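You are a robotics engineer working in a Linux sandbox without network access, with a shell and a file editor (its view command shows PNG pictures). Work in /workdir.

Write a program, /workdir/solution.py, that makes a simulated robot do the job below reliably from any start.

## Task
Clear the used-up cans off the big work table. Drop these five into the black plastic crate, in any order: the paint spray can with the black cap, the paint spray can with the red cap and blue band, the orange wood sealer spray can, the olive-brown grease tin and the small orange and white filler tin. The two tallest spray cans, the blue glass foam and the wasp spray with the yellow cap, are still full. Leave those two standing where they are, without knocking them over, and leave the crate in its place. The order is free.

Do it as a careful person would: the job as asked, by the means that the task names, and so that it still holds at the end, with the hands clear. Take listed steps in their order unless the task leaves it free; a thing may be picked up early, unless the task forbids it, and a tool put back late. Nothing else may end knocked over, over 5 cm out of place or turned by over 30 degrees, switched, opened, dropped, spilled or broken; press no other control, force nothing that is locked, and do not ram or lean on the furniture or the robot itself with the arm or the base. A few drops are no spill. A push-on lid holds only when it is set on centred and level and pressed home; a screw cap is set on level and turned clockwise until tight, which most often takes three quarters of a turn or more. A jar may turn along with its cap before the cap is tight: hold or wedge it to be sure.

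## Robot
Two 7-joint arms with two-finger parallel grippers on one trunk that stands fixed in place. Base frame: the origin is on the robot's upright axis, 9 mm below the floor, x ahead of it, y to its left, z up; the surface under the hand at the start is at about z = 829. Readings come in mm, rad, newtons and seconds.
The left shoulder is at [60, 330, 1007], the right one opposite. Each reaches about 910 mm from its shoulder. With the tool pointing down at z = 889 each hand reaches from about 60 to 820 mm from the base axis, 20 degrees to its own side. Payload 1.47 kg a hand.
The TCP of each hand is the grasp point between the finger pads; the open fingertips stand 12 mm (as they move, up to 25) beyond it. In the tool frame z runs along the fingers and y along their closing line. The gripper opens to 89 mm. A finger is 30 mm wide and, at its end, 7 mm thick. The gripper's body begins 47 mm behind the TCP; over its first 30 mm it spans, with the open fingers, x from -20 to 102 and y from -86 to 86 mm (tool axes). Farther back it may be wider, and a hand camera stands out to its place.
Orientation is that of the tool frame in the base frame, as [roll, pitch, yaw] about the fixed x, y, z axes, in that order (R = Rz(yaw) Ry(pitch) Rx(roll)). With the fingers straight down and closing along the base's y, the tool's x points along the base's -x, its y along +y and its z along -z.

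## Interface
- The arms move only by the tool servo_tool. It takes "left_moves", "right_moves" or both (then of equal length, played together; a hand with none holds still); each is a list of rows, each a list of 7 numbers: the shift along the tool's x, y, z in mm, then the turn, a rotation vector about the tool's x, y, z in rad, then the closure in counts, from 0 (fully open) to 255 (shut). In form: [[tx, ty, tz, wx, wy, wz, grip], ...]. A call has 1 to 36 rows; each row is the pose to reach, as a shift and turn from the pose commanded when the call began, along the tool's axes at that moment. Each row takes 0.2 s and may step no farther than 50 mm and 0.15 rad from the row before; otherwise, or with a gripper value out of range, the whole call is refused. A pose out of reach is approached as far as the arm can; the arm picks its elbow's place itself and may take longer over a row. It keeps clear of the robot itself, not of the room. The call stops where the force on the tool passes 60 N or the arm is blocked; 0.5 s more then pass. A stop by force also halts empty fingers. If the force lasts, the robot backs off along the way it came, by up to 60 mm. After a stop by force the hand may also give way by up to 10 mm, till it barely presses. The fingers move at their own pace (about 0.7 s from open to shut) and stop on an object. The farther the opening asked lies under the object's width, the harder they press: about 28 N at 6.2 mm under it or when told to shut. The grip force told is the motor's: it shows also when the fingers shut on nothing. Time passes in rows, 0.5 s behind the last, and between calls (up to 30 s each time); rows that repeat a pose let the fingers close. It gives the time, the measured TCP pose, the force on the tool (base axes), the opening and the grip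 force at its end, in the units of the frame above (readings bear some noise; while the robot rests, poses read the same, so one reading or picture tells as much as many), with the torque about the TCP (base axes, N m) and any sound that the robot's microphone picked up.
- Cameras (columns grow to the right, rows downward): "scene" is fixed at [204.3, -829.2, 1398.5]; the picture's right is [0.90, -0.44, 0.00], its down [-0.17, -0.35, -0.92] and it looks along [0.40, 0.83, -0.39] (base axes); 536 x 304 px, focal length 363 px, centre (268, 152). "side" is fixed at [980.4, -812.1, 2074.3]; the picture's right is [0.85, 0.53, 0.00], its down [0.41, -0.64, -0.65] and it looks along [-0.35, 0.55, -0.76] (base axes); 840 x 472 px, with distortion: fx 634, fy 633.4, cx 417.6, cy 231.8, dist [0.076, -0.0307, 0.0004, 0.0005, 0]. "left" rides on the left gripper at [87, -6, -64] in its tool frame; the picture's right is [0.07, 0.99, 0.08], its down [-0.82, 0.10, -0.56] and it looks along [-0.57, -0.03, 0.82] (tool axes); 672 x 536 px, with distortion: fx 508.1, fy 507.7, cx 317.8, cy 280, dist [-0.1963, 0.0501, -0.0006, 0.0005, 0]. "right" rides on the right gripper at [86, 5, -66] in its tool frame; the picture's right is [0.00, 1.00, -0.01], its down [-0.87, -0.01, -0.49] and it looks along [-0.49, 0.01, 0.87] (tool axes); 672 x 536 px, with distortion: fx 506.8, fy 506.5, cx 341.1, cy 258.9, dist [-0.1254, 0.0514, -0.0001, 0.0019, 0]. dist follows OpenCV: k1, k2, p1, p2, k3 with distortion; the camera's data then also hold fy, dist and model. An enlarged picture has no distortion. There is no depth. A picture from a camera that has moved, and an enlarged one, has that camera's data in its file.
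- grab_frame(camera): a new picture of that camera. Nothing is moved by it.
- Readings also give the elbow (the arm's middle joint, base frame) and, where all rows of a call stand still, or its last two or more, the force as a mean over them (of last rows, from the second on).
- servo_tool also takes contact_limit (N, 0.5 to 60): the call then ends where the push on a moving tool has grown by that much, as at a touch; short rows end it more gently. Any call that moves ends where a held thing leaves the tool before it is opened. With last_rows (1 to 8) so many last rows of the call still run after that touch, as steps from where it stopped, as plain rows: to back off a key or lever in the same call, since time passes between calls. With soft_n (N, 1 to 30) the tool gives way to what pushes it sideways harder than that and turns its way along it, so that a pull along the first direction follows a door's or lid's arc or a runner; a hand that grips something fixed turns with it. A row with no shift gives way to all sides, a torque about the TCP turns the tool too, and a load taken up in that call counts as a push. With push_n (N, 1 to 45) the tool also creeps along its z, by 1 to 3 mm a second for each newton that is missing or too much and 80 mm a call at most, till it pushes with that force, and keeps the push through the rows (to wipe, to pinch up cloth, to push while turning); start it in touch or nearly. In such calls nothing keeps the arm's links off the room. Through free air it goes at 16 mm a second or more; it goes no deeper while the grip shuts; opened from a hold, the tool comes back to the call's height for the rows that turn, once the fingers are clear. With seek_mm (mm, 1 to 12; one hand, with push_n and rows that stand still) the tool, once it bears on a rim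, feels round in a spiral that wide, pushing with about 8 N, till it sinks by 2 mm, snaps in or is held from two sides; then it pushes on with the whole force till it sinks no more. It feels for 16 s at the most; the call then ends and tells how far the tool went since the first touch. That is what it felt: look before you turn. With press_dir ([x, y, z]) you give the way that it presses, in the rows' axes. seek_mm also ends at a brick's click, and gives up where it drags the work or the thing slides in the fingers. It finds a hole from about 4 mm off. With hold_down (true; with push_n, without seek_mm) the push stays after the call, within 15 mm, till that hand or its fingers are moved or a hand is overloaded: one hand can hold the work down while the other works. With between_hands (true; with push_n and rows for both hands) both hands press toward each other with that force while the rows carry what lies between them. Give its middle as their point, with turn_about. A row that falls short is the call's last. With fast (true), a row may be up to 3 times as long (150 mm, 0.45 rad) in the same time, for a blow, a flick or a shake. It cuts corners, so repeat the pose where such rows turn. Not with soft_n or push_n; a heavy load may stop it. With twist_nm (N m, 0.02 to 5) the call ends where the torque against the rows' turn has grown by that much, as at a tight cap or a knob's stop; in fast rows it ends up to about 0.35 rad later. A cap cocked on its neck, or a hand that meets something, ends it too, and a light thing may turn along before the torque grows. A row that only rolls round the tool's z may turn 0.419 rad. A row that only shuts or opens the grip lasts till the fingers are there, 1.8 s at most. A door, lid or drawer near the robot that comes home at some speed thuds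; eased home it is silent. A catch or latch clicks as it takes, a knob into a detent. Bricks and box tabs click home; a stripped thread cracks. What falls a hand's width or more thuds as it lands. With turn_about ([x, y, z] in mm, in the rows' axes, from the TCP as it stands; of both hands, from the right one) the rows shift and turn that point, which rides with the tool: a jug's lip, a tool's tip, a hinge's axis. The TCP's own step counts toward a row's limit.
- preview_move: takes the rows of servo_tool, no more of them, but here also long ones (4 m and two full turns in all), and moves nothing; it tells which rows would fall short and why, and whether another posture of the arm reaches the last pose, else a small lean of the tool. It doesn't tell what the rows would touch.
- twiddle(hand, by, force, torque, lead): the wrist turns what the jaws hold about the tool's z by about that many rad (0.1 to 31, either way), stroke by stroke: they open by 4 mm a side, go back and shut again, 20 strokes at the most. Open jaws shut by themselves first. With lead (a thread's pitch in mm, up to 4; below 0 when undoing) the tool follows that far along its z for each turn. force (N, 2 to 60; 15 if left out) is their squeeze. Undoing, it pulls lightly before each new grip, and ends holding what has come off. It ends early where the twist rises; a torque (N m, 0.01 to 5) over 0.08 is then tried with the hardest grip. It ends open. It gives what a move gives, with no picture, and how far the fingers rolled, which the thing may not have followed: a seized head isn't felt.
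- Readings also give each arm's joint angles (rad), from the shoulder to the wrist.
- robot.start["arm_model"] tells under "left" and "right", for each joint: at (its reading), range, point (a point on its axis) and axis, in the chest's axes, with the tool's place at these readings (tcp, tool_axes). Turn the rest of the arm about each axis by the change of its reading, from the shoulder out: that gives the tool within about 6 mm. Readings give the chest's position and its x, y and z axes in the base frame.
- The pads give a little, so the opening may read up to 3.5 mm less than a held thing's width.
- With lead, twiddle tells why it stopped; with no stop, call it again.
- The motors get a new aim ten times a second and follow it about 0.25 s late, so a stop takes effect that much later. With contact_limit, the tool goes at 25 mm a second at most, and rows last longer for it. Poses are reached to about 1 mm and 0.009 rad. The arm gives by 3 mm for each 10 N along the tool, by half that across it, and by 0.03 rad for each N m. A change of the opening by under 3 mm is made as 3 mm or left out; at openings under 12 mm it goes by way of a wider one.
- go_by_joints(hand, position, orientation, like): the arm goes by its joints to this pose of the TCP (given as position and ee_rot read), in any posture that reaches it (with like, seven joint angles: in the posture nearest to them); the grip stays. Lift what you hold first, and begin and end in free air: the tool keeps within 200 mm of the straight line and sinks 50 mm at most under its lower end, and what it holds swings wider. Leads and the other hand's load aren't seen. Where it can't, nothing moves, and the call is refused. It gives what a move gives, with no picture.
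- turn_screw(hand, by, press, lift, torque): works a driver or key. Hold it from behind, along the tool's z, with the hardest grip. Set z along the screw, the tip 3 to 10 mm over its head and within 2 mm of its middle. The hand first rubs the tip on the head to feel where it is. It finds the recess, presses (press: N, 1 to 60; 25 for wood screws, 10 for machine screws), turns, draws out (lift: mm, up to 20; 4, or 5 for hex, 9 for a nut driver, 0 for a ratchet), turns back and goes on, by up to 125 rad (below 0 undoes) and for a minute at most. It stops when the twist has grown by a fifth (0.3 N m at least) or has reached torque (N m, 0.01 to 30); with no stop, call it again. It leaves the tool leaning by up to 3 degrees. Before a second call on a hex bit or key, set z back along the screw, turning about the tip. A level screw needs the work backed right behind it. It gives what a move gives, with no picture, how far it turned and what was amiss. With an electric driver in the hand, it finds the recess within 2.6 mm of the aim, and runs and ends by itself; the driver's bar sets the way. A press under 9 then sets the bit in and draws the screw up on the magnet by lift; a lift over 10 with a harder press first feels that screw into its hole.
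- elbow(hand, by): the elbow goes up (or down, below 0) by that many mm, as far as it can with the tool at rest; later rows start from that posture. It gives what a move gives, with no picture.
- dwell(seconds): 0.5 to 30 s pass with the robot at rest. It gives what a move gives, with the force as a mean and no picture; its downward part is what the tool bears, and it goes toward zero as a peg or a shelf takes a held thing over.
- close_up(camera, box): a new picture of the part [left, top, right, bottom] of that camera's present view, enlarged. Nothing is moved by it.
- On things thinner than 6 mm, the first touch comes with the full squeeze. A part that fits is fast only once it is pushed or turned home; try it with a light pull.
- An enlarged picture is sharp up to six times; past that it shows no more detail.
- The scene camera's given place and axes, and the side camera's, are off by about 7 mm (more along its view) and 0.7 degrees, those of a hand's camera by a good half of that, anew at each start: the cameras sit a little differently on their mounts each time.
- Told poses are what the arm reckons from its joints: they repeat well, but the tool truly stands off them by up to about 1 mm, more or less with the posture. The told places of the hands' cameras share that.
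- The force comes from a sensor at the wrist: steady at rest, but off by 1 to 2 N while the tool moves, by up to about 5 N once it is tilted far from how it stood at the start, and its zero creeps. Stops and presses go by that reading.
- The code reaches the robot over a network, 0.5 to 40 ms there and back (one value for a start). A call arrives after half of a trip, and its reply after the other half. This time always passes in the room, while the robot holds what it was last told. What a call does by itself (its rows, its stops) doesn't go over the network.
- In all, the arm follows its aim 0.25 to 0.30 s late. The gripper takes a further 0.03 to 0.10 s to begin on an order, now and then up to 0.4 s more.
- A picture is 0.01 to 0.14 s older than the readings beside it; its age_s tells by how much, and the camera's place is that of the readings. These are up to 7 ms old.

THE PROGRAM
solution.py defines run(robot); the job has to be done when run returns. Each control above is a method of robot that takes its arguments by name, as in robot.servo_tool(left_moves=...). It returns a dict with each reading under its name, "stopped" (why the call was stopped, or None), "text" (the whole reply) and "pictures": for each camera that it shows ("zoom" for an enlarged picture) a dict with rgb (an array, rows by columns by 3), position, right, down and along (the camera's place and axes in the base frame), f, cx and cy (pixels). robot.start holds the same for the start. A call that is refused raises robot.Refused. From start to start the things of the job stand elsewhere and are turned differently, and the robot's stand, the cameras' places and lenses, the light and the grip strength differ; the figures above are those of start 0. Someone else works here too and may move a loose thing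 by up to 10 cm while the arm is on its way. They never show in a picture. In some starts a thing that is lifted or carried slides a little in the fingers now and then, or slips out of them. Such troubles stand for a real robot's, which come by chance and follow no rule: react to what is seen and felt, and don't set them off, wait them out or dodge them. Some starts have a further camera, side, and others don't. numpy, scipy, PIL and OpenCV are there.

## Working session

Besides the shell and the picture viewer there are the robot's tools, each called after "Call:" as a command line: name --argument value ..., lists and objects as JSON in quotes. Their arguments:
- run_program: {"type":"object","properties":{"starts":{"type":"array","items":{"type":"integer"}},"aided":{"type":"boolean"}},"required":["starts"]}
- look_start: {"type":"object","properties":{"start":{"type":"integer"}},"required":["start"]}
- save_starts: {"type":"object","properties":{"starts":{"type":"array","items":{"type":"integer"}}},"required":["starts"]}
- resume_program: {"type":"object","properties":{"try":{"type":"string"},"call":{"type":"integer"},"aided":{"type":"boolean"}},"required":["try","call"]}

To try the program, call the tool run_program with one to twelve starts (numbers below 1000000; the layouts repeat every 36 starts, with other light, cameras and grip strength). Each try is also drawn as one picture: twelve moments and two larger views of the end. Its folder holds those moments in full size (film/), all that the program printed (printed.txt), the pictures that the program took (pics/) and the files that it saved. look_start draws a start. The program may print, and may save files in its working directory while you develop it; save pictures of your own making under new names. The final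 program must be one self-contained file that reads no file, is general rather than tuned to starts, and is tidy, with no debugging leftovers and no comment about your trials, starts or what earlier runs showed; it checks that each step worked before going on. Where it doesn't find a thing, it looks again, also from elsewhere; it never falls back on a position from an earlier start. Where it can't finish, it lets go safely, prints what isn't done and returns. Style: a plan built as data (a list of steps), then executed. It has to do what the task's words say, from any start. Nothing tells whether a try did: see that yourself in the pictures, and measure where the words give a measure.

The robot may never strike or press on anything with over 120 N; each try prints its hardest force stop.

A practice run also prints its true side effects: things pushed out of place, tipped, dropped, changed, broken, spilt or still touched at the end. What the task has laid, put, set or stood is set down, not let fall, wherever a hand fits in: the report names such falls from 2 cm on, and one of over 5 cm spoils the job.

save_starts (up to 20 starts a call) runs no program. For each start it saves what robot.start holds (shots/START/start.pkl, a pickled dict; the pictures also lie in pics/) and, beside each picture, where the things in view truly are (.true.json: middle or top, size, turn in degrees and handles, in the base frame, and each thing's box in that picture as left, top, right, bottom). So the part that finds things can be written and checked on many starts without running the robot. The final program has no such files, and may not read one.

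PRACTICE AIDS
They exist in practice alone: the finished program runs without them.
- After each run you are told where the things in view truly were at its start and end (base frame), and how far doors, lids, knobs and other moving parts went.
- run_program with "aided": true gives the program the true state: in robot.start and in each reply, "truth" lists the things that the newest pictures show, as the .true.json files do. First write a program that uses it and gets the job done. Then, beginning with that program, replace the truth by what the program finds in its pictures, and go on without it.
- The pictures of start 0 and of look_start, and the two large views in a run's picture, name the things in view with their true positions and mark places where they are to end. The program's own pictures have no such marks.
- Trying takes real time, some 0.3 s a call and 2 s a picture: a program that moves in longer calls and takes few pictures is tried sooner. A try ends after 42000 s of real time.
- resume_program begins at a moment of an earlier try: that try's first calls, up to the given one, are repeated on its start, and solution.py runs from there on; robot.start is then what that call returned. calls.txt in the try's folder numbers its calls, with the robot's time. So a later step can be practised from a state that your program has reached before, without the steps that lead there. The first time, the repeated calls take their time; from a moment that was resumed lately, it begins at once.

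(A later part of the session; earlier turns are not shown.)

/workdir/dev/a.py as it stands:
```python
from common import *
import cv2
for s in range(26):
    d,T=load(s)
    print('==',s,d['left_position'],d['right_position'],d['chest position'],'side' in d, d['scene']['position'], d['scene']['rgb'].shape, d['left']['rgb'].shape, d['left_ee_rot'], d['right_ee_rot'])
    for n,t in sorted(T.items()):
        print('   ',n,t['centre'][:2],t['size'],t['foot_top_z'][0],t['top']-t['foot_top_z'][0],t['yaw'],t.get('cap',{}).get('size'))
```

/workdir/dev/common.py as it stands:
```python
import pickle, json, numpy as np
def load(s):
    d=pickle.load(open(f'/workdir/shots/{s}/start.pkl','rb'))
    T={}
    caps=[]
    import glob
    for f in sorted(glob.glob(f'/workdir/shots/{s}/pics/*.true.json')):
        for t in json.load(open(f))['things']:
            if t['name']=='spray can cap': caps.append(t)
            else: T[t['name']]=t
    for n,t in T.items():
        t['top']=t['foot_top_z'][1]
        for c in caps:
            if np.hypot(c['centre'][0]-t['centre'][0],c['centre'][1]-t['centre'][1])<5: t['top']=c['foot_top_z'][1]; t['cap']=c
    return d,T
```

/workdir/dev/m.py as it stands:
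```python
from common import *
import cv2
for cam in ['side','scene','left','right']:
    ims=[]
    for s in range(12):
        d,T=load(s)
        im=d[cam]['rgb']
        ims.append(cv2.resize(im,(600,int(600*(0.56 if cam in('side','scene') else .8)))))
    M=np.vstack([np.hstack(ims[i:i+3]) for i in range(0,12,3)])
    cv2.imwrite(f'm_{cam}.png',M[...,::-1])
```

```bash
cd /workdir/dev; sed -i "s/^    T={}/    d.update(d['pictures']); T={}/" common.py; python3 a.py; python3 m.py
```

```text
== 0 [340.1, 194.0, 1227.4] [382.9, -82.1, 1207.6] [-0.0, 0.1, 1007.1] True [ 204.3 -829.2 1398.5] (304, 536, 3) (536, 672, 3) [-3.14, 0.0, -3.141] [3.14, 0.002, -3.138]
    black paint can [500.0, 424.0] [62.0, 62.0, 165.0] 829.0 180.0 -78.0 [62.0, 62.0, 46.0]
    filler tin [465.0, -47.0] [62.0, 62.0, 130.0] 829.0 130.0 -12.0 None
    glass foam can [515.0, 111.0] [62.0, 62.0, 241.0] 829.0 257.0 56.0 [62.0, 62.0, 46.0]
    grease tin [376.0, 314.0] [56.0, 56.0, 150.0] 829.0 150.0 51.0 None
    red paint can [436.0, -312.0] [62.0, 62.0, 184.0] 829.0 199.0 -59.0 [62.0, 62.0, 46.0]
    scrap crate [863.0, 17.0] [384.0, 288.0, 163.0] 829.0 163.0 -81.0 None
    wasp spray can [606.0, -237.0] [62.0, 62.0, 237.0] 829.0 252.0 111.0 [62.0, 62.0, 46.0]
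    wood sealer can [512.0, 212.0] [62.0, 62.0, 179.0] 829.0 194.0 -173.0 [62.0, 62.0, 46.0]
== 1 [343.2, 188.8, 1275.0] [366.4, -138.4, 1206.6] [0.0, -0.1, 1007.0] True [1027.4 -799.9 1389. ] (304, 536, 3) (536, 672, 3) [3.142, 0.0, 3.141] [-3.141, 0.0, 3.142]
    black paint can [417.0, 370.0] [67.0, 67.0, 180.0] 822.0 197.0 -45.0 [67.0, 67.0, 50.0]
    filler tin [389.0, -123.0] [62.0, 62.0, 130.0] 822.0 130.0 180.0 None
    glass foam can [555.0, 253.0] [67.0, 67.0, 264.0] 822.0 282.0 5.0 [67.0, 67.0, 50.0]
    grease tin [376.0, 212.0] [56.0, 56.0, 150.0] 822.0 150.0 143.0 None
    red paint can [518.0, -370.0] [67.0, 67.0, 201.0] 822.0 218.0 152.0 [67.0, 67.0, 50.0]
    scrap crate [832.0, 78.0] [385.0, 289.0, 164.0] 822.0 164.0 105.0 None
    wasp spray can [683.0, -218.0] [67.0, 67.0, 258.0] 822.0 276.0 -99.0 [67.0, 67.0, 50.0]
    wood sealer can [563.0, 96.0] [67.0, 67.0, 195.0] 822.0 213.0 61.0 [67.0, 67.0, 50.0]
== 2 [348.6, 178.7, 1243.8] [302.6, -104.5, 1251.2] [0.0, -0.1, 1007.1] True [1727.7 -488.3 1471.8] (304, 536, 3) (536, 672, 3) [3.141, -0.002, -3.141] [3.141, 0.0, -3.142]
    black paint can [521.0, 447.0] [64.0, 64.0, 172.0] 817.0 189.0 -104.0 [64.0, 64.0, 48.0]
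    filler tin [656.0, -34.0] [62.0, 62.0, 130.0] 817.0 130.0 -5.0 None
    glass foam can [578.0, 92.0] [64.0, 64.0, 252.0] 817.0 269.0 -70.0 [64.0, 64.0, 48.0]
    grease tin [473.0, 186.0] [56.0, 56.0, 150.0] 817.0 150.0 61.0 None
    red paint can [444.0, -296.0] [64.0, 64.0, 192.0] 817.0 209.0 -98.0 [64.0, 64.0, 48.0]
    scrap crate [850.0, 52.0] [374.0, 280.0, 159.0] 817.0 159.0 -85.0 None
    wasp spray can [555.0, -188.0] [64.0, 64.0, 247.0] 817.0 264.0 62.0 [64.0, 64.0, 48.0]
    wood sealer can [461.0, 49.0] [64.0, 64.0, 187.0] 817.0 204.0 122.0 [64.0, 64.0, 48.0]
== 3 [320.4, -0.3, 1245.6] [277.2, -276.8, 1284.3] [0.0, -0.1, 1007.0] True [ 745.1  961.8 1304.9] (304, 536, 3) (536, 672, 3) [-3.141, 0.002, 3.14] [3.141, 0.0, 3.14]
    black paint can [489.0, -27.0] [63.0, 63.0, 170.0] 817.0 186.0 -70.0 [64.0, 63.0, 48.0]
    filler tin [355.0, -234.0] [62.0, 62.0, 130.0] 817.0 130.0 14.0 None
    glass foam can [349.0, 94.0] [63.0, 63.0, 249.0] 817.0 265.0 51.0 [64.0, 63.0, 48.0]
    grease tin [577.0, 52.0] [56.0, 56.0, 150.0] 817.0 150.0 177.0 None
    red paint can [457.0, -598.0] [63.0, 63.0, 189.0] 817.0 190.0 171.0 None
    scrap crate [813.0, -167.0] [388.0, 291.0, 165.0] 817.0 165.0 85.0 None
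    wasp spray can [469.0, -323.0] [63.0, 63.0, 244.0] 817.0 261.0 164.0 [64.0, 63.0, 48.0]
    wood sealer can [587.0, -90.0] [63.0, 63.0, 185.0] 817.0 201.0 -136.0 [64.0, 63.0, 48.0]
== 4 [336.6, 429.4, 1186.2] [267.6, -285.9, 1244.7] [-0.0, 0.0, 1007.0] True [  261.3 -1365.6  1478.4] (304, 536, 3) (536, 672, 3) [-3.141, 0.002, -3.14] [3.138, 0.0, -3.14]
    black paint can [570.0, 38.0] [65.0, 65.0, 172.0] 826.0 173.0 49.0 None
    filler tin [372.0, -360.0] [62.0, 62.0, 130.0] 826.0 130.0 78.0 None
    glass foam can [625.0, 225.0] [65.0, 65.0, 253.0] 826.0 270.0 106.0 [65.0, 65.0, 48.0]
    grease tin [652.0, -147.0] [56.0, 56.0, 150.0] 826.0 150.0 38.0 None
    red paint can [397.0, -503.0] [65.0, 65.0, 193.0] 826.0 209.0 39.0 [65.0, 65.0, 48.0]
    scrap crate [862.0, -200.0] [397.0, 298.0, 169.0] 826.0 169.0 -97.0 None
    wasp spray can [470.0, -331.0] [65.0, 65.0, 248.0] 826.0 265.0 166.0 [65.0, 65.0, 48.0]
    wood sealer can [429.0, -234.0] [65.0, 65.0, 187.0] 826.0 204.0 83.0 [65.0, 65.0, 48.0]
== 5 [340.3, 193.6, 1216.2] [289.9, -135.6, 1276.2] [-0.1, -0.1, 1007.0] True [ 995.  1260.  1360.4] (304, 536, 3) (536, 672, 3) [-3.141, 0.0, 3.142] [-3.14, 0.002, 3.142]
    black paint can [447.0, 392.0] [66.0, 66.0, 176.0] 815.0 192.0 -93.0 [66.0, 66.0, 49.0]
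    filler tin [600.0, -316.0] [62.0, 62.0, 130.0] 815.0 130.0 -75.0 None
    glass foam can [466.0, 130.0] [66.0, 66.0, 258.0] 815.0 275.0 -70.0 [66.0, 66.0, 49.0]
    grease tin [453.0, 250.0] [56.0, 56.0, 150.0] 815.0 150.0 -123.0 None
    red paint can [493.0, -262.0] [66.0, 66.0, 196.0] 815.0 213.0 9.0 [66.0, 66.0, 49.0]
    scrap crate [825.0, -35.0] [385.0, 288.0, 163.0] 815.0 163.0 -86.0 None
    wasp spray can [523.0, -29.0] [66.0, 66.0, 253.0] 815.0 269.0 61.0 [66.0, 66.0, 49.0]
    wood sealer can [584.0, 149.0] [66.0, 66.0, 191.0] 815.0 208.0 -89.0 [66.0, 66.0, 49.0]
== 6 [319.2, 27.4, 1174.8] [319.6, -226.1, 1236.9] [-0.2, 0.0, 1007.0] True [  134.5 -1485.1  1459.1] (304, 536, 3) (536, 672, 3) [3.142, 0.0, 3.142] [3.142, 0.0, -3.142]
    black paint can [377.0, 371.0] [66.0, 66.0, 177.0] 811.0 194.0 164.0 [67.0, 66.0, 50.0]
    filler tin [286.0, -386.0] [62.0, 62.0, 130.0] 811.0 130.0 -21.0 None
    glass foam can [276.0, 119.0] [66.0, 66.0, 260.0] 811.0 277.0 -2.0 [67.0, 66.0, 50.0]
    grease tin [251.0, 38.0] [56.0, 56.0, 150.0] 811.0 150.0 -94.0 None
    red paint can [330.0, -660.0] [66.0, 66.0, 198.0] 811.0 198.0 168.0 None
    scrap crate [769.0, -158.0] [407.0, 306.0, 173.0] 811.0 173.0 89.0 None
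    wasp spray can [462.0, -233.0] [66.0, 66.0, 255.0] 811.0 272.0 41.0 [67.0, 66.0, 50.0]
    wood sealer can [410.0, 107.0] [66.0, 66.0, 193.0] 811.0 210.0 23.0 [67.0, 66.0, 50.0]
== 7 [313.0, 68.0, 1264.2] [309.5, -239.4, 1272.0] [0.1, 0.2, 1007.1] True [  907.2 -1817.9  1699.5] (304, 536, 3) (536, 672, 3) [3.14, 0.0, -3.14] [3.141, 0.0, -3.14]
    black paint can [464.0, 160.0] [62.0, 62.0, 167.0] 824.0 183.0 100.0 [63.0, 62.0, 47.0]
    filler tin [556.0, -91.0] [62.0, 62.0, 130.0] 824.0 130.0 -24.0 None
    glass foam can [602.0, 105.0] [62.0, 62.0, 245.0] 824.0 261.0 -83.0 [63.0, 62.0, 47.0]
    grease tin [528.0, 17.0] [56.0, 56.0, 150.0] 824.0 150.0 5.0 None
    red paint can [374.0, -579.0] [62.0, 62.0, 186.0] 824.0 202.0 56.0 [63.0, 62.0, 47.0]
    scrap crate [859.0, -111.0] [412.0, 309.0, 175.0] 824.0 175.0 86.0 None
    wasp spray can [478.0, -250.0] [62.0, 62.0, 240.0] 824.0 256.0 117.0 [63.0, 62.0, 47.0]
    wood sealer can [413.0, 8.0] [62.0, 62.0, 181.0] 824.0 197.0 156.0 [63.0, 62.0, 47.0]
== 8 [346.7, 181.2, 1187.7] [377.1, -107.0, 1239.0] [0.1, -0.2, 1007.1] True [ 827.  1735.7 1554.9] (304, 536, 3) (536, 672, 3) [3.14, 0.0, 3.14] [-3.141, 0.002, 3.14]
    black paint can [422.0, 455.0] [62.0, 62.0, 165.0] 812.0 181.0 -146.0 [62.0, 62.0, 46.0]
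    filler tin [553.0, 81.0] [62.0, 62.0, 130.0] 812.0 130.0 104.0 None
    glass foam can [367.0, 164.0] [62.0, 62.0, 243.0] 812.0 259.0 99.0 [62.0, 62.0, 46.0]
    grease tin [461.0, 196.0] [56.0, 56.0, 150.0] 812.0 150.0 127.0 None
    red paint can [466.0, -220.0] [62.0, 62.0, 185.0] 812.0 201.0 74.0 [62.0, 62.0, 46.0]
    scrap crate [777.0, 58.0] [374.0, 280.0, 159.0] 812.0 158.0 89.0 None
    wasp spray can [551.0, -136.0] [62.0, 62.0, 238.0] 812.0 254.0 1.0 [62.0, 62.0, 46.0]
    wood sealer can [435.0, -14.0] [62.0, 62.0, 180.0] 812.0 196.0 -90.0 [62.0, 62.0, 46.0]
== 9 [314.2, 63.2, 1245.2] [321.2, -224.2, 1224.7] [-0.0, 0.1, 1007.1] True [1444.9   22.9 1290.9] (304, 536, 3) (536, 672, 3) [-3.141, 0.0, -3.14] [3.142, 0.0, 3.141]
    black paint can [476.0, 9.0] [65.0, 65.0, 175.0] 820.0 191.0 174.0 [66.0, 65.0, 49.0]
    filler tin [505.0, -261.0] [62.0, 62.0, 130.0] 820.0 130.0 30.0 None
    glass foam can [570.0, 61.0] [65.0, 65.0, 257.0] 820.0 273.0 -91.0 [66.0, 65.0, 49.0]
    grease tin [536.0, -73.0] [56.0, 56.0, 150.0] 820.0 150.0 100.0 None
    red paint can [433.0, -379.0] [65.0, 65.0, 195.0] 820.0 212.0 -66.0 [66.0, 65.0, 49.0]
    scrap crate [864.0, -106.0] [380.0, 285.0, 162.0] 820.0 161.0 -91.0 None
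    wasp spray can [566.0, -407.0] [65.0, 65.0, 251.0] 820.0 268.0 47.0 [66.0, 65.0, 49.0]
    wood sealer can [611.0, -183.0] [65.0, 65.0, 190.0] 820.0 207.0 110.0 [66.0, 65.0, 49.0]
== 10 [320.1, 1.8, 1244.4] [289.2, -264.1, 1304.2] [0.1, 0.1, 1007.0] True [1345.4  153.5 1435.4] (304, 536, 3) (536, 672, 3) [-3.142, 0.0, 3.142] [3.141, 0.0, 3.142]
    black paint can [565.0, 17.0] [69.0, 69.0, 184.0] 826.0 202.0 -124.0 [69.0, 69.0, 52.0]
    filler tin [506.0, -251.0] [62.0, 62.0, 130.0] 826.0 130.0 -176.0 None
    glass foam can [530.0, 117.0] [69.0, 69.0, 270.0] 826.0 288.0 -14.0 [69.0, 69.0, 52.0]
    grease tin [475.0, -47.0] [56.0, 56.0, 150.0] 826.0 150.0 -78.0 None
    red paint can [418.0, -603.0] [69.0, 69.0, 205.0] 826.0 205.0 -132.0 None
    scrap crate [836.0, -87.0] [371.0, 278.0, 158.0] 826.0 157.0 -89.0 None
    wasp spray can [420.0, -406.0] [69.0, 69.0, 265.0] 826.0 282.0 84.0 [69.0, 69.0, 52.0]
    wood sealer can [478.0, -150.0] [69.0, 69.0, 200.0] 826.0 218.0 170.0 [69.0, 69.0, 52.0]
== 11 [378.1, 103.7, 1213.5] [345.5, -184.3, 1257.6] [-0.1, 0.0, 1006.9] True [ 130.2 -947.4 1297.8] (304, 536, 3) (536, 672, 3) [3.142, -0.002, -3.14] [-3.141, 0.0, 3.142]
    black paint can [436.0, 340.0] [60.0, 60.0, 160.0] 824.0 176.0 -90.0 [60.0, 60.0, 45.0]
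    filler tin [451.0, -182.0] [62.0, 62.0, 130.0] 824.0 130.0 -18.0 None
    glass foam can [601.0, 153.0] [60.0, 60.0, 235.0] 824.0 251.0 167.0 [60.0, 60.0, 45.0]
    grease tin [483.0, -42.0] [56.0, 56.0, 150.0] 824.0 150.0 34.0 None
    red paint can [467.0, -455.0] [60.0, 60.0, 179.0] 824.0 195.0 47.0 [60.0, 60.0, 45.0]
    scrap crate [830.0, -31.0] [388.0, 291.0, 165.0] 824.0 165.0 -87.0 None
    wasp spray can [633.0, -166.0] [60.0, 60.0, 231.0] 824.0 246.0 112.0 [60.0, 60.0, 45.0]
    wood sealer can [464.0, 67.0] [60.0, 60.0, 174.0] 824.0 190.0 2.0 [60.0, 60.0, 45.0]
== 12 [306.5, 92.4, 1254.7] [325.4, -217.4, 1193.3] [0.1, 0.0, 1007.0] True [  447.8 -1004.8  1325.4] (304, 536, 3) (536, 672, 3) [3.14, -0.002, 3.142] [3.141, 0.002, -3.142]
    black paint can [496.0, 295.0] [60.0, 60.0, 162.0] 822.0 178.0 53.0 [61.0, 60.0, 45.0]
    filler tin [478.0, -211.0] [62.0, 62.0, 130.0] 822.0 130.0 162.0 None
    glass foam can [389.0, 146.0] [60.0, 60.0, 237.0] 822.0 253.0 -112.0 [61.0, 60.0, 45.0]
    grease tin [490.0, -37.0] [56.0, 56.0, 150.0] 822.0 150.0 -66.0 None
    red paint can [535.0, -475.0] [60.0, 60.0, 181.0] 822.0 196.0 -65.0 [61.0, 60.0, 45.0]
    scrap crate [847.0, 14.0] [370.0, 278.0, 157.0] 822.0 158.0 -83.0 None
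    wasp spray can [581.0, -131.0] [60.0, 60.0, 233.0] 822.0 248.0 0.0 [61.0, 60.0, 45.0]
    wood sealer can [629.0, 6.0] [60.0, 60.0, 176.0] 822.0 192.0 -68.0 [61.0, 60.0, 45.0]
== 13 [312.5, 72.6, 1281.1] [313.8, -235.5, 1226.3] [0.1, 0.1, 1007.2] True [1715.9  410.4 1350.9] (304, 536, 3) (536, 672, 3) [-3.141, -0.002, 3.141] [3.138, -0.002, 3.138]
    black paint can [393.0, 194.0] [69.0, 69.0, 183.0] 814.0 200.0 -90.0 [69.0, 69.0, 51.0]
    filler tin [347.0, -195.0] [62.0, 62.0, 130.0] 814.0 130.0 76.0 None
    glass foam can [412.0, 1.0] [69.0, 69.0, 269.0] 814.0 286.0 -158.0 [69.0, 69.0, 51.0]
    grease tin [505.0, 132.0] [56.0, 56.0, 150.0] 814.0 150.0 -5.0 None
    red paint can [466.0, -501.0] [69.0, 69.0, 204.0] 814.0 222.0 -77.0 [69.0, 69.0, 51.0]
    scrap crate [796.0, -176.0] [371.0, 278.0, 158.0] 814.0 157.0 -95.0 None
    wasp spray can [377.0, -395.0] [69.0, 69.0, 263.0] 814.0 281.0 145.0 [69.0, 69.0, 51.0]
    wood sealer can [586.0, -209.0] [69.0, 69.0, 199.0] 814.0 216.0 -174.0 [69.0, 69.0, 51.0]
== 14 [383.9, 81.1, 1201.0] [287.0, -266.3, 1274.4] [0.0, -0.1, 1007.0] True [  142.4 -1085.6  1369.9] (304, 536, 3) (536, 672, 3) [-3.141, -0.002, -3.14] [-3.142, 0.002, -3.142]
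    black paint can [533.0, 314.0] [62.0, 62.0, 167.0] 829.0 183.0 114.0 [63.0, 62.0, 47.0]
    filler tin [470.0, -330.0] [62.0, 62.0, 130.0] 829.0 130.0 -112.0 None
    glass foam can [815.0, 125.0] [62.0, 62.0, 245.0] 829.0 245.0 -17.0 None
    grease tin [419.0, 62.0] [56.0, 56.0, 150.0] 829.0 150.0 43.0 None
    red paint can [544.0, -649.0] [62.0, 62.0, 186.0] 829.0 186.0 -34.0 None
    scrap crate [849.0, -184.0] [370.0, 277.0, 157.0] 829.0 157.0 86.0 None
    wasp spray can [603.0, -216.0] [62.0, 62.0, 240.0] 829.0 256.0 58.0 [63.0, 62.0, 47.0]
    wood sealer can [543.0, -67.0] [62.0, 62.0, 182.0] 829.0 197.0 126.0 [63.0, 62.0, 47.0]
== 15 [375.4, 110.6, 1202.8] [284.0, -147.3, 1294.5] [0.0, -0.1, 1007.0] True [  259.4 -1015.9  1259. ] (304, 536, 3) (536, 672, 3) [3.142, 0.0, 3.14] [-3.14, 0.0, -3.141]
    black paint can [419.0, 148.0] [63.0, 63.0, 167.0] 815.0 183.0 -27.0 [63.0, 63.0, 47.0]
    filler tin [376.0, 32.0] [62.0, 62.0, 130.0] 815.0 130.0 120.0 None
    glass foam can [672.0, 266.0] [63.0, 63.0, 245.0] 815.0 262.0 108.0 [63.0, 63.0, 47.0]
    grease tin [595.0, 22.0] [56.0, 56.0, 150.0] 815.0 150.0 -41.0 None
    red paint can [399.0, -465.0] [63.0, 63.0, 187.0] 815.0 203.0 -80.0 [63.0, 63.0, 47.0]
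    scrap crate [803.0, 18.0] [382.0, 287.0, 162.0] 815.0 163.0 -83.0 None
    wasp spray can [616.0, -226.0] [63.0, 63.0, 240.0] 815.0 257.0 161.0 [63.0, 63.0, 47.0]
    wood sealer can [531.0, 195.0] [63.0, 63.0, 182.0] 815.0 198.0 143.0 [63.0, 63.0, 47.0]
== 16 [300.4, 111.0, 1259.1] [354.3, -167.2, 1263.6] [-0.1, -0.0, 1007.0] True [1292.   466.1 1235.9] (304, 536, 3) (536, 672, 3) [-3.142, 0.0, 3.14] [-3.141, 0.0, -3.142]
    black paint can [572.0, 234.0] [60.0, 60.0, 161.0] 813.0 177.0 17.0 [61.0, 60.0, 45.0]
    filler tin [401.0, -282.0] [62.0, 62.0, 130.0] 813.0 130.0 177.0 None
    glass foam can [677.0, 191.0] [60.0, 60.0, 237.0] 813.0 252.0 107.0 [61.0, 60.0, 45.0]
    grease tin [588.0, 17.0] [56.0, 56.0, 150.0] 813.0 150.0 158.0 None
    red paint can [486.0, -173.0] [60.0, 60.0, 180.0] 813.0 196.0 -142.0 [61.0, 60.0, 45.0]
    scrap crate [867.0, -81.0] [385.0, 288.0, 163.0] 813.0 163.0 -90.0 None
    wasp spray can [455.0, -430.0] [60.0, 60.0, 232.0] 813.0 248.0 -64.0 [61.0, 60.0, 45.0]
    wood sealer can [652.0, -174.0] [60.0, 60.0, 176.0] 813.0 191.0 -1.0 [61.0, 60.0, 45.0]
== 17 [531.4, 54.0, 1190.3] [286.2, -267.6, 1279.0] [0.1, -0.0, 1006.9] True [1277.6  594.9 1255.4] (304, 536, 3) (536, 672, 3) [3.141, 0.0, 3.141] [3.142, 0.0, 3.141]
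    black paint can [466.0, 211.0] [69.0, 69.0, 184.0] 829.0 202.0 32.0 [69.0, 69.0, 52.0]
    filler tin [398.0, -292.0] [62.0, 62.0, 130.0] 829.0 130.0 -157.0 None
    glass foam can [638.0, 199.0] [69.0, 69.0, 269.0] 829.0 287.0 90.0 [69.0, 69.0, 52.0]
    grease tin [500.0, -29.0] [56.0, 56.0, 150.0] 829.0 150.0 48.0 None
    red paint can [415.0, -500.0] [69.0, 69.0, 205.0] 829.0 223.0 166.0 [69.0, 69.0, 52.0]
    scrap crate [864.0, -5.0] [399.0, 300.0, 170.0] 829.0 170.0 179.0 None
    wasp spray can [443.0, -140.0] [69.0, 69.0, 264.0] 829.0 282.0 29.0 [69.0, 69.0, 52.0]
    wood sealer can [511.0, -237.0] [69.0, 69.0, 200.0] 829.0 218.0 -170.0 [69.0, 69.0, 52.0]
== 18 [380.3, 94.1, 1206.8] [288.8, -138.8, 1292.7] [-0.2, -0.3, 1007.0] True [1147.9 -878.9 1385.3] (304, 536, 3) (536, 672, 3) [3.141, 0.0, -3.141] [-3.141, 0.002, 3.141]
    black paint can [628.0, 389.0] [60.0, 60.0, 160.0] 820.0 176.0 -68.0 [60.0, 60.0, 45.0]
    filler tin [522.0, -181.0] [62.0, 62.0, 130.0] 820.0 130.0 42.0 None
    glass foam can [505.0, 113.0] [60.0, 60.0, 236.0] 820.0 251.0 78.0 [60.0, 60.0, 45.0]
    grease tin [436.0, 1.0] [56.0, 56.0, 150.0] 820.0 150.0 -78.0 None
    red paint can [376.0, -470.0] [60.0, 60.0, 179.0] 820.0 195.0 -104.0 [60.0, 60.0, 45.0]
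    scrap crate [842.0, -137.0] [375.0, 281.0, 160.0] 820.0 159.0 -90.0 None
    wasp spray can [541.0, -327.0] [60.0, 60.0, 231.0] 820.0 246.0 120.0 [60.0, 60.0, 45.0]
    wood sealer can [616.0, 145.0] [60.0, 60.0, 175.0] 820.0 190.0 -176.0 [60.0, 60.0, 45.0]
== 19 [383.6, 77.9, 1167.9] [356.3, -160.2, 1237.1] [0.1, 0.0, 1007.0] True [  101.2 -1337.7  1473.9] (304, 536, 3) (536, 672, 3) [3.14, 0.0, 3.141] [3.141, -0.002, -3.138]
    black paint can [426.0, 389.0] [59.0, 59.0, 158.0] 816.0 174.0 58.0 [59.0, 59.0, 44.0]
    filler tin [454.0, -200.0] [62.0, 62.0, 130.0] 816.0 130.0 -155.0 None
    glass foam can [451.0, 133.0] [59.0, 59.0, 233.0] 816.0 248.0 0.0 [59.0, 59.0, 44.0]
    grease tin [556.0, 123.0] [56.0, 56.0, 150.0] 816.0 150.0 -27.0 None
    red paint can [435.0, -485.0] [59.0, 59.0, 177.0] 816.0 192.0 -150.0 [59.0, 59.0, 44.0]
    scrap crate [887.0, -42.0] [379.0, 284.0, 161.0] 816.0 161.0 -83.0 None
    wasp spray can [576.0, -435.0] [59.0, 59.0, 228.0] 816.0 243.0 -130.0 [59.0, 59.0, 44.0]
    wood sealer can [578.0, -155.0] [59.0, 59.0, 172.0] 816.0 187.0 -158.0 [59.0, 59.0, 44.0]
== 20 [368.7, 129.6, 1206.7] [326.0, -329.9, 1206.8] [-0.0, -0.0, 1006.9] True [1492.5  219.4 1255.2] (304, 536, 3) (536, 672, 3) [-3.142, 0.0, 3.139] [3.14, 0.0, -3.14]
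    black paint can [403.0, 224.0] [69.0, 69.0, 184.0] 824.0 201.0 66.0 [69.0, 69.0, 52.0]
    filler tin [537.0, -99.0] [62.0, 62.0, 130.0] 824.0 130.0 60.0 None
    glass foam can [763.0, 291.0] [69.0, 69.0, 270.0] 824.0 287.0 -77.0 [69.0, 69.0, 52.0]
    grease tin [398.0, 57.0] [56.0, 56.0, 150.0] 824.0 150.0 105.0 None
    red paint can [526.0, -437.0] [69.0, 69.0, 205.0] 824.0 223.0 96.0 [69.0, 69.0, 52.0]
    scrap crate [858.0, 33.0] [373.0, 280.0, 158.0] 824.0 158.0 -87.0 None
    wasp spray can [435.0, -76.0] [69.0, 69.0, 265.0] 824.0 282.0 -22.0 [69.0, 69.0, 52.0]
    wood sealer can [563.0, 179.0] [69.0, 69.0, 200.0] 824.0 217.0 -56.0 [69.0, 69.0, 52.0]
== 21 [300.6, 111.6, 1300.3] [351.4, -173.7, 1251.2] [-0.0, -0.0, 1007.1] True [1540.6   52.6 1340.1] (304, 536, 3) (536, 672, 3) [-3.14, 0.002, 3.141] [-3.141, 0.0, 3.14]
    black paint can [536.0, 222.0] [62.0, 62.0, 167.0] 817.0 183.0 -162.0 [62.0, 62.0, 47.0]
    filler tin [345.0, -50.0] [62.0, 62.0, 130.0] 817.0 130.0 -11.0 None
    glass foam can [370.0, 161.0] [62.0, 62.0, 245.0] 817.0 261.0 -11.0 [62.0, 62.0, 47.0]
    grease tin [478.0, 25.0] [56.0, 56.0, 150.0] 817.0 150.0 -29.0 None
    red paint can [481.0, -316.0] [62.0, 62.0, 186.0] 817.0 202.0 91.0 [62.0, 62.0, 47.0]
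    scrap crate [880.0, -77.0] [402.0, 302.0, 171.0] 817.0 171.0 -81.0 None
    wasp spray can [603.0, -81.0] [62.0, 62.0, 240.0] 817.0 256.0 158.0 [62.0, 62.0, 47.0]
    wood sealer can [455.0, -78.0] [62.0, 62.0, 181.0] 817.0 198.0 -90.0 [62.0, 62.0, 47.0]
== 22 [313.7, 62.8, 1230.6] [291.6, -132.7, 1269.7] [-0.0, 0.0, 1007.0] True [  -61.6 -1678.9  1628.4] (304, 536, 3) (536, 672, 3) [3.141, -0.002, 3.141] [3.141, 0.0, -3.141]
    black paint can [464.0, 386.0] [67.0, 67.0, 180.0] 824.0 198.0 109.0 [68.0, 67.0, 51.0]
    filler tin [614.0, -282.0] [62.0, 62.0, 130.0] 824.0 130.0 124.0 None
    glass foam can [531.0, 83.0] [67.0, 67.0, 265.0] 824.0 282.0 64.0 [68.0, 67.0, 51.0]
    grease tin [424.0, 230.0] [56.0, 56.0, 150.0] 824.0 150.0 -75.0 None
    red paint can [451.0, -533.0] [67.0, 67.0, 201.0] 824.0 201.0 -78.0 None
    scrap crate [860.0, -110.0] [369.0, 277.0, 157.0] 824.0 157.0 90.0 None
    wasp spray can [483.0, -276.0] [67.0, 67.0, 259.0] 824.0 277.0 -85.0 [68.0, 67.0, 51.0]
    wood sealer can [516.0, -68.0] [67.0, 67.0, 196.0] 824.0 213.0 -8.0 [68.0, 67.0, 51.0]
== 23 [358.6, 157.1, 1241.6] [336.8, -199.1, 1266.0] [-0.0, 0.1, 1007.0] True [ 216.  -956.9 1244.3] (304, 536, 3) (536, 672, 3) [-3.141, 0.0, 3.142] [3.14, 0.002, -3.14]
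    black paint can [346.0, 95.0] [66.0, 66.0, 176.0] 825.0 193.0 -177.0 [66.0, 66.0, 49.0]
    filler tin [356.0, 1.0] [62.0, 62.0, 130.0] 825.0 130.0 0.0 None
    glass foam can [503.0, 67.0] [66.0, 66.0, 259.0] 825.0 276.0 83.0 [66.0, 66.0, 49.0]
    grease tin [459.0, 227.0] [56.0, 56.0, 150.0] 825.0 150.0 -151.0 None
    red paint can [561.0, -407.0] [66.0, 66.0, 197.0] 825.0 214.0 -50.0 [66.0, 66.0, 49.0]
    scrap crate [826.0, -6.0] [370.0, 277.0, 157.0] 825.0 157.0 -84.0 None
    wasp spray can [648.0, -287.0] [66.0, 66.0, 254.0] 825.0 270.0 -24.0 [66.0, 66.0, 49.0]
    wood sealer can [570.0, -133.0] [66.0, 66.0, 192.0] 825.0 209.0 -73.0 [66.0, 66.0, 49.0]
== 24 [369.2, 130.1, 1247.6] [327.3, -330.3, 1229.4] [-0.1, 0.1, 1006.9] True [1018.   932.2 1477.5] (304, 536, 3) (536, 672, 3) [3.141, 0.0, 3.142] [-3.141, 0.0, -3.141]
    black paint can [421.0, 495.0] [61.0, 61.0, 163.0] 826.0 179.0 -159.0 [61.0, 61.0, 46.0]
    filler tin [551.0, 57.0] [62.0, 62.0, 130.0] 826.0 130.0 -122.0 None
    glass foam can [455.0, 281.0] [61.0, 61.0, 239.0] 826.0 255.0 34.0 [61.0, 61.0, 46.0]
    grease tin [432.0, -163.0] [56.0, 56.0, 150.0] 826.0 150.0 96.0 None
    red paint can [407.0, -348.0] [61.0, 61.0, 182.0] 826.0 198.0 -15.0 [61.0, 61.0, 46.0]
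    scrap crate [823.0, 10.0] [402.0, 301.0, 171.0] 826.0 171.0 86.0 None
    wasp spray can [678.0, -290.0] [61.0, 61.0, 234.0] 826.0 250.0 46.0 [61.0, 61.0, 46.0]
    wood sealer can [400.0, -71.0] [61.0, 61.0, 177.0] 826.0 193.0 143.0 [61.0, 61.0, 46.0]
== 25 [374.5, 112.7, 1210.2] [327.0, -329.7, 1210.4] [0.0, 0.2, 1007.0] True [   10.6 -1216.3  1450.7] (304, 536, 3) (536, 672, 3) [-3.141, 0.0, 3.141] [-3.142, 0.0, 3.142]
    black paint can [433.0, 232.0] [69.0, 69.0, 183.0] 813.0 201.0 -116.0 [69.0, 69.0, 51.0]
    filler tin [339.0, 40.0] [62.0, 62.0, 130.0] 813.0 130.0 53.0 None
    glass foam can [570.0, 191.0] [69.0, 69.0, 269.0] 813.0 287.0 58.0 [69.0, 69.0, 51.0]
    grease tin [528.0, 55.0] [56.0, 56.0, 150.0] 813.0 150.0 19.0 None
    red paint can [436.0, -426.0] [69.0, 69.0, 204.0] 813.0 222.0 -47.0 [69.0, 69.0, 51.0]
    scrap crate [746.0, -90.0] [403.0, 302.0, 171.0] 813.0 172.0 84.0 None
    wasp spray can [501.0, -225.0] [69.0, 69.0, 263.0] 813.0 281.0 177.0 [69.0, 69.0, 51.0]
    wood sealer can [495.0, -144.0] [69.0, 69.0, 199.0] 813.0 217.0 0.0 [69.0, 69.0, 51.0]
```

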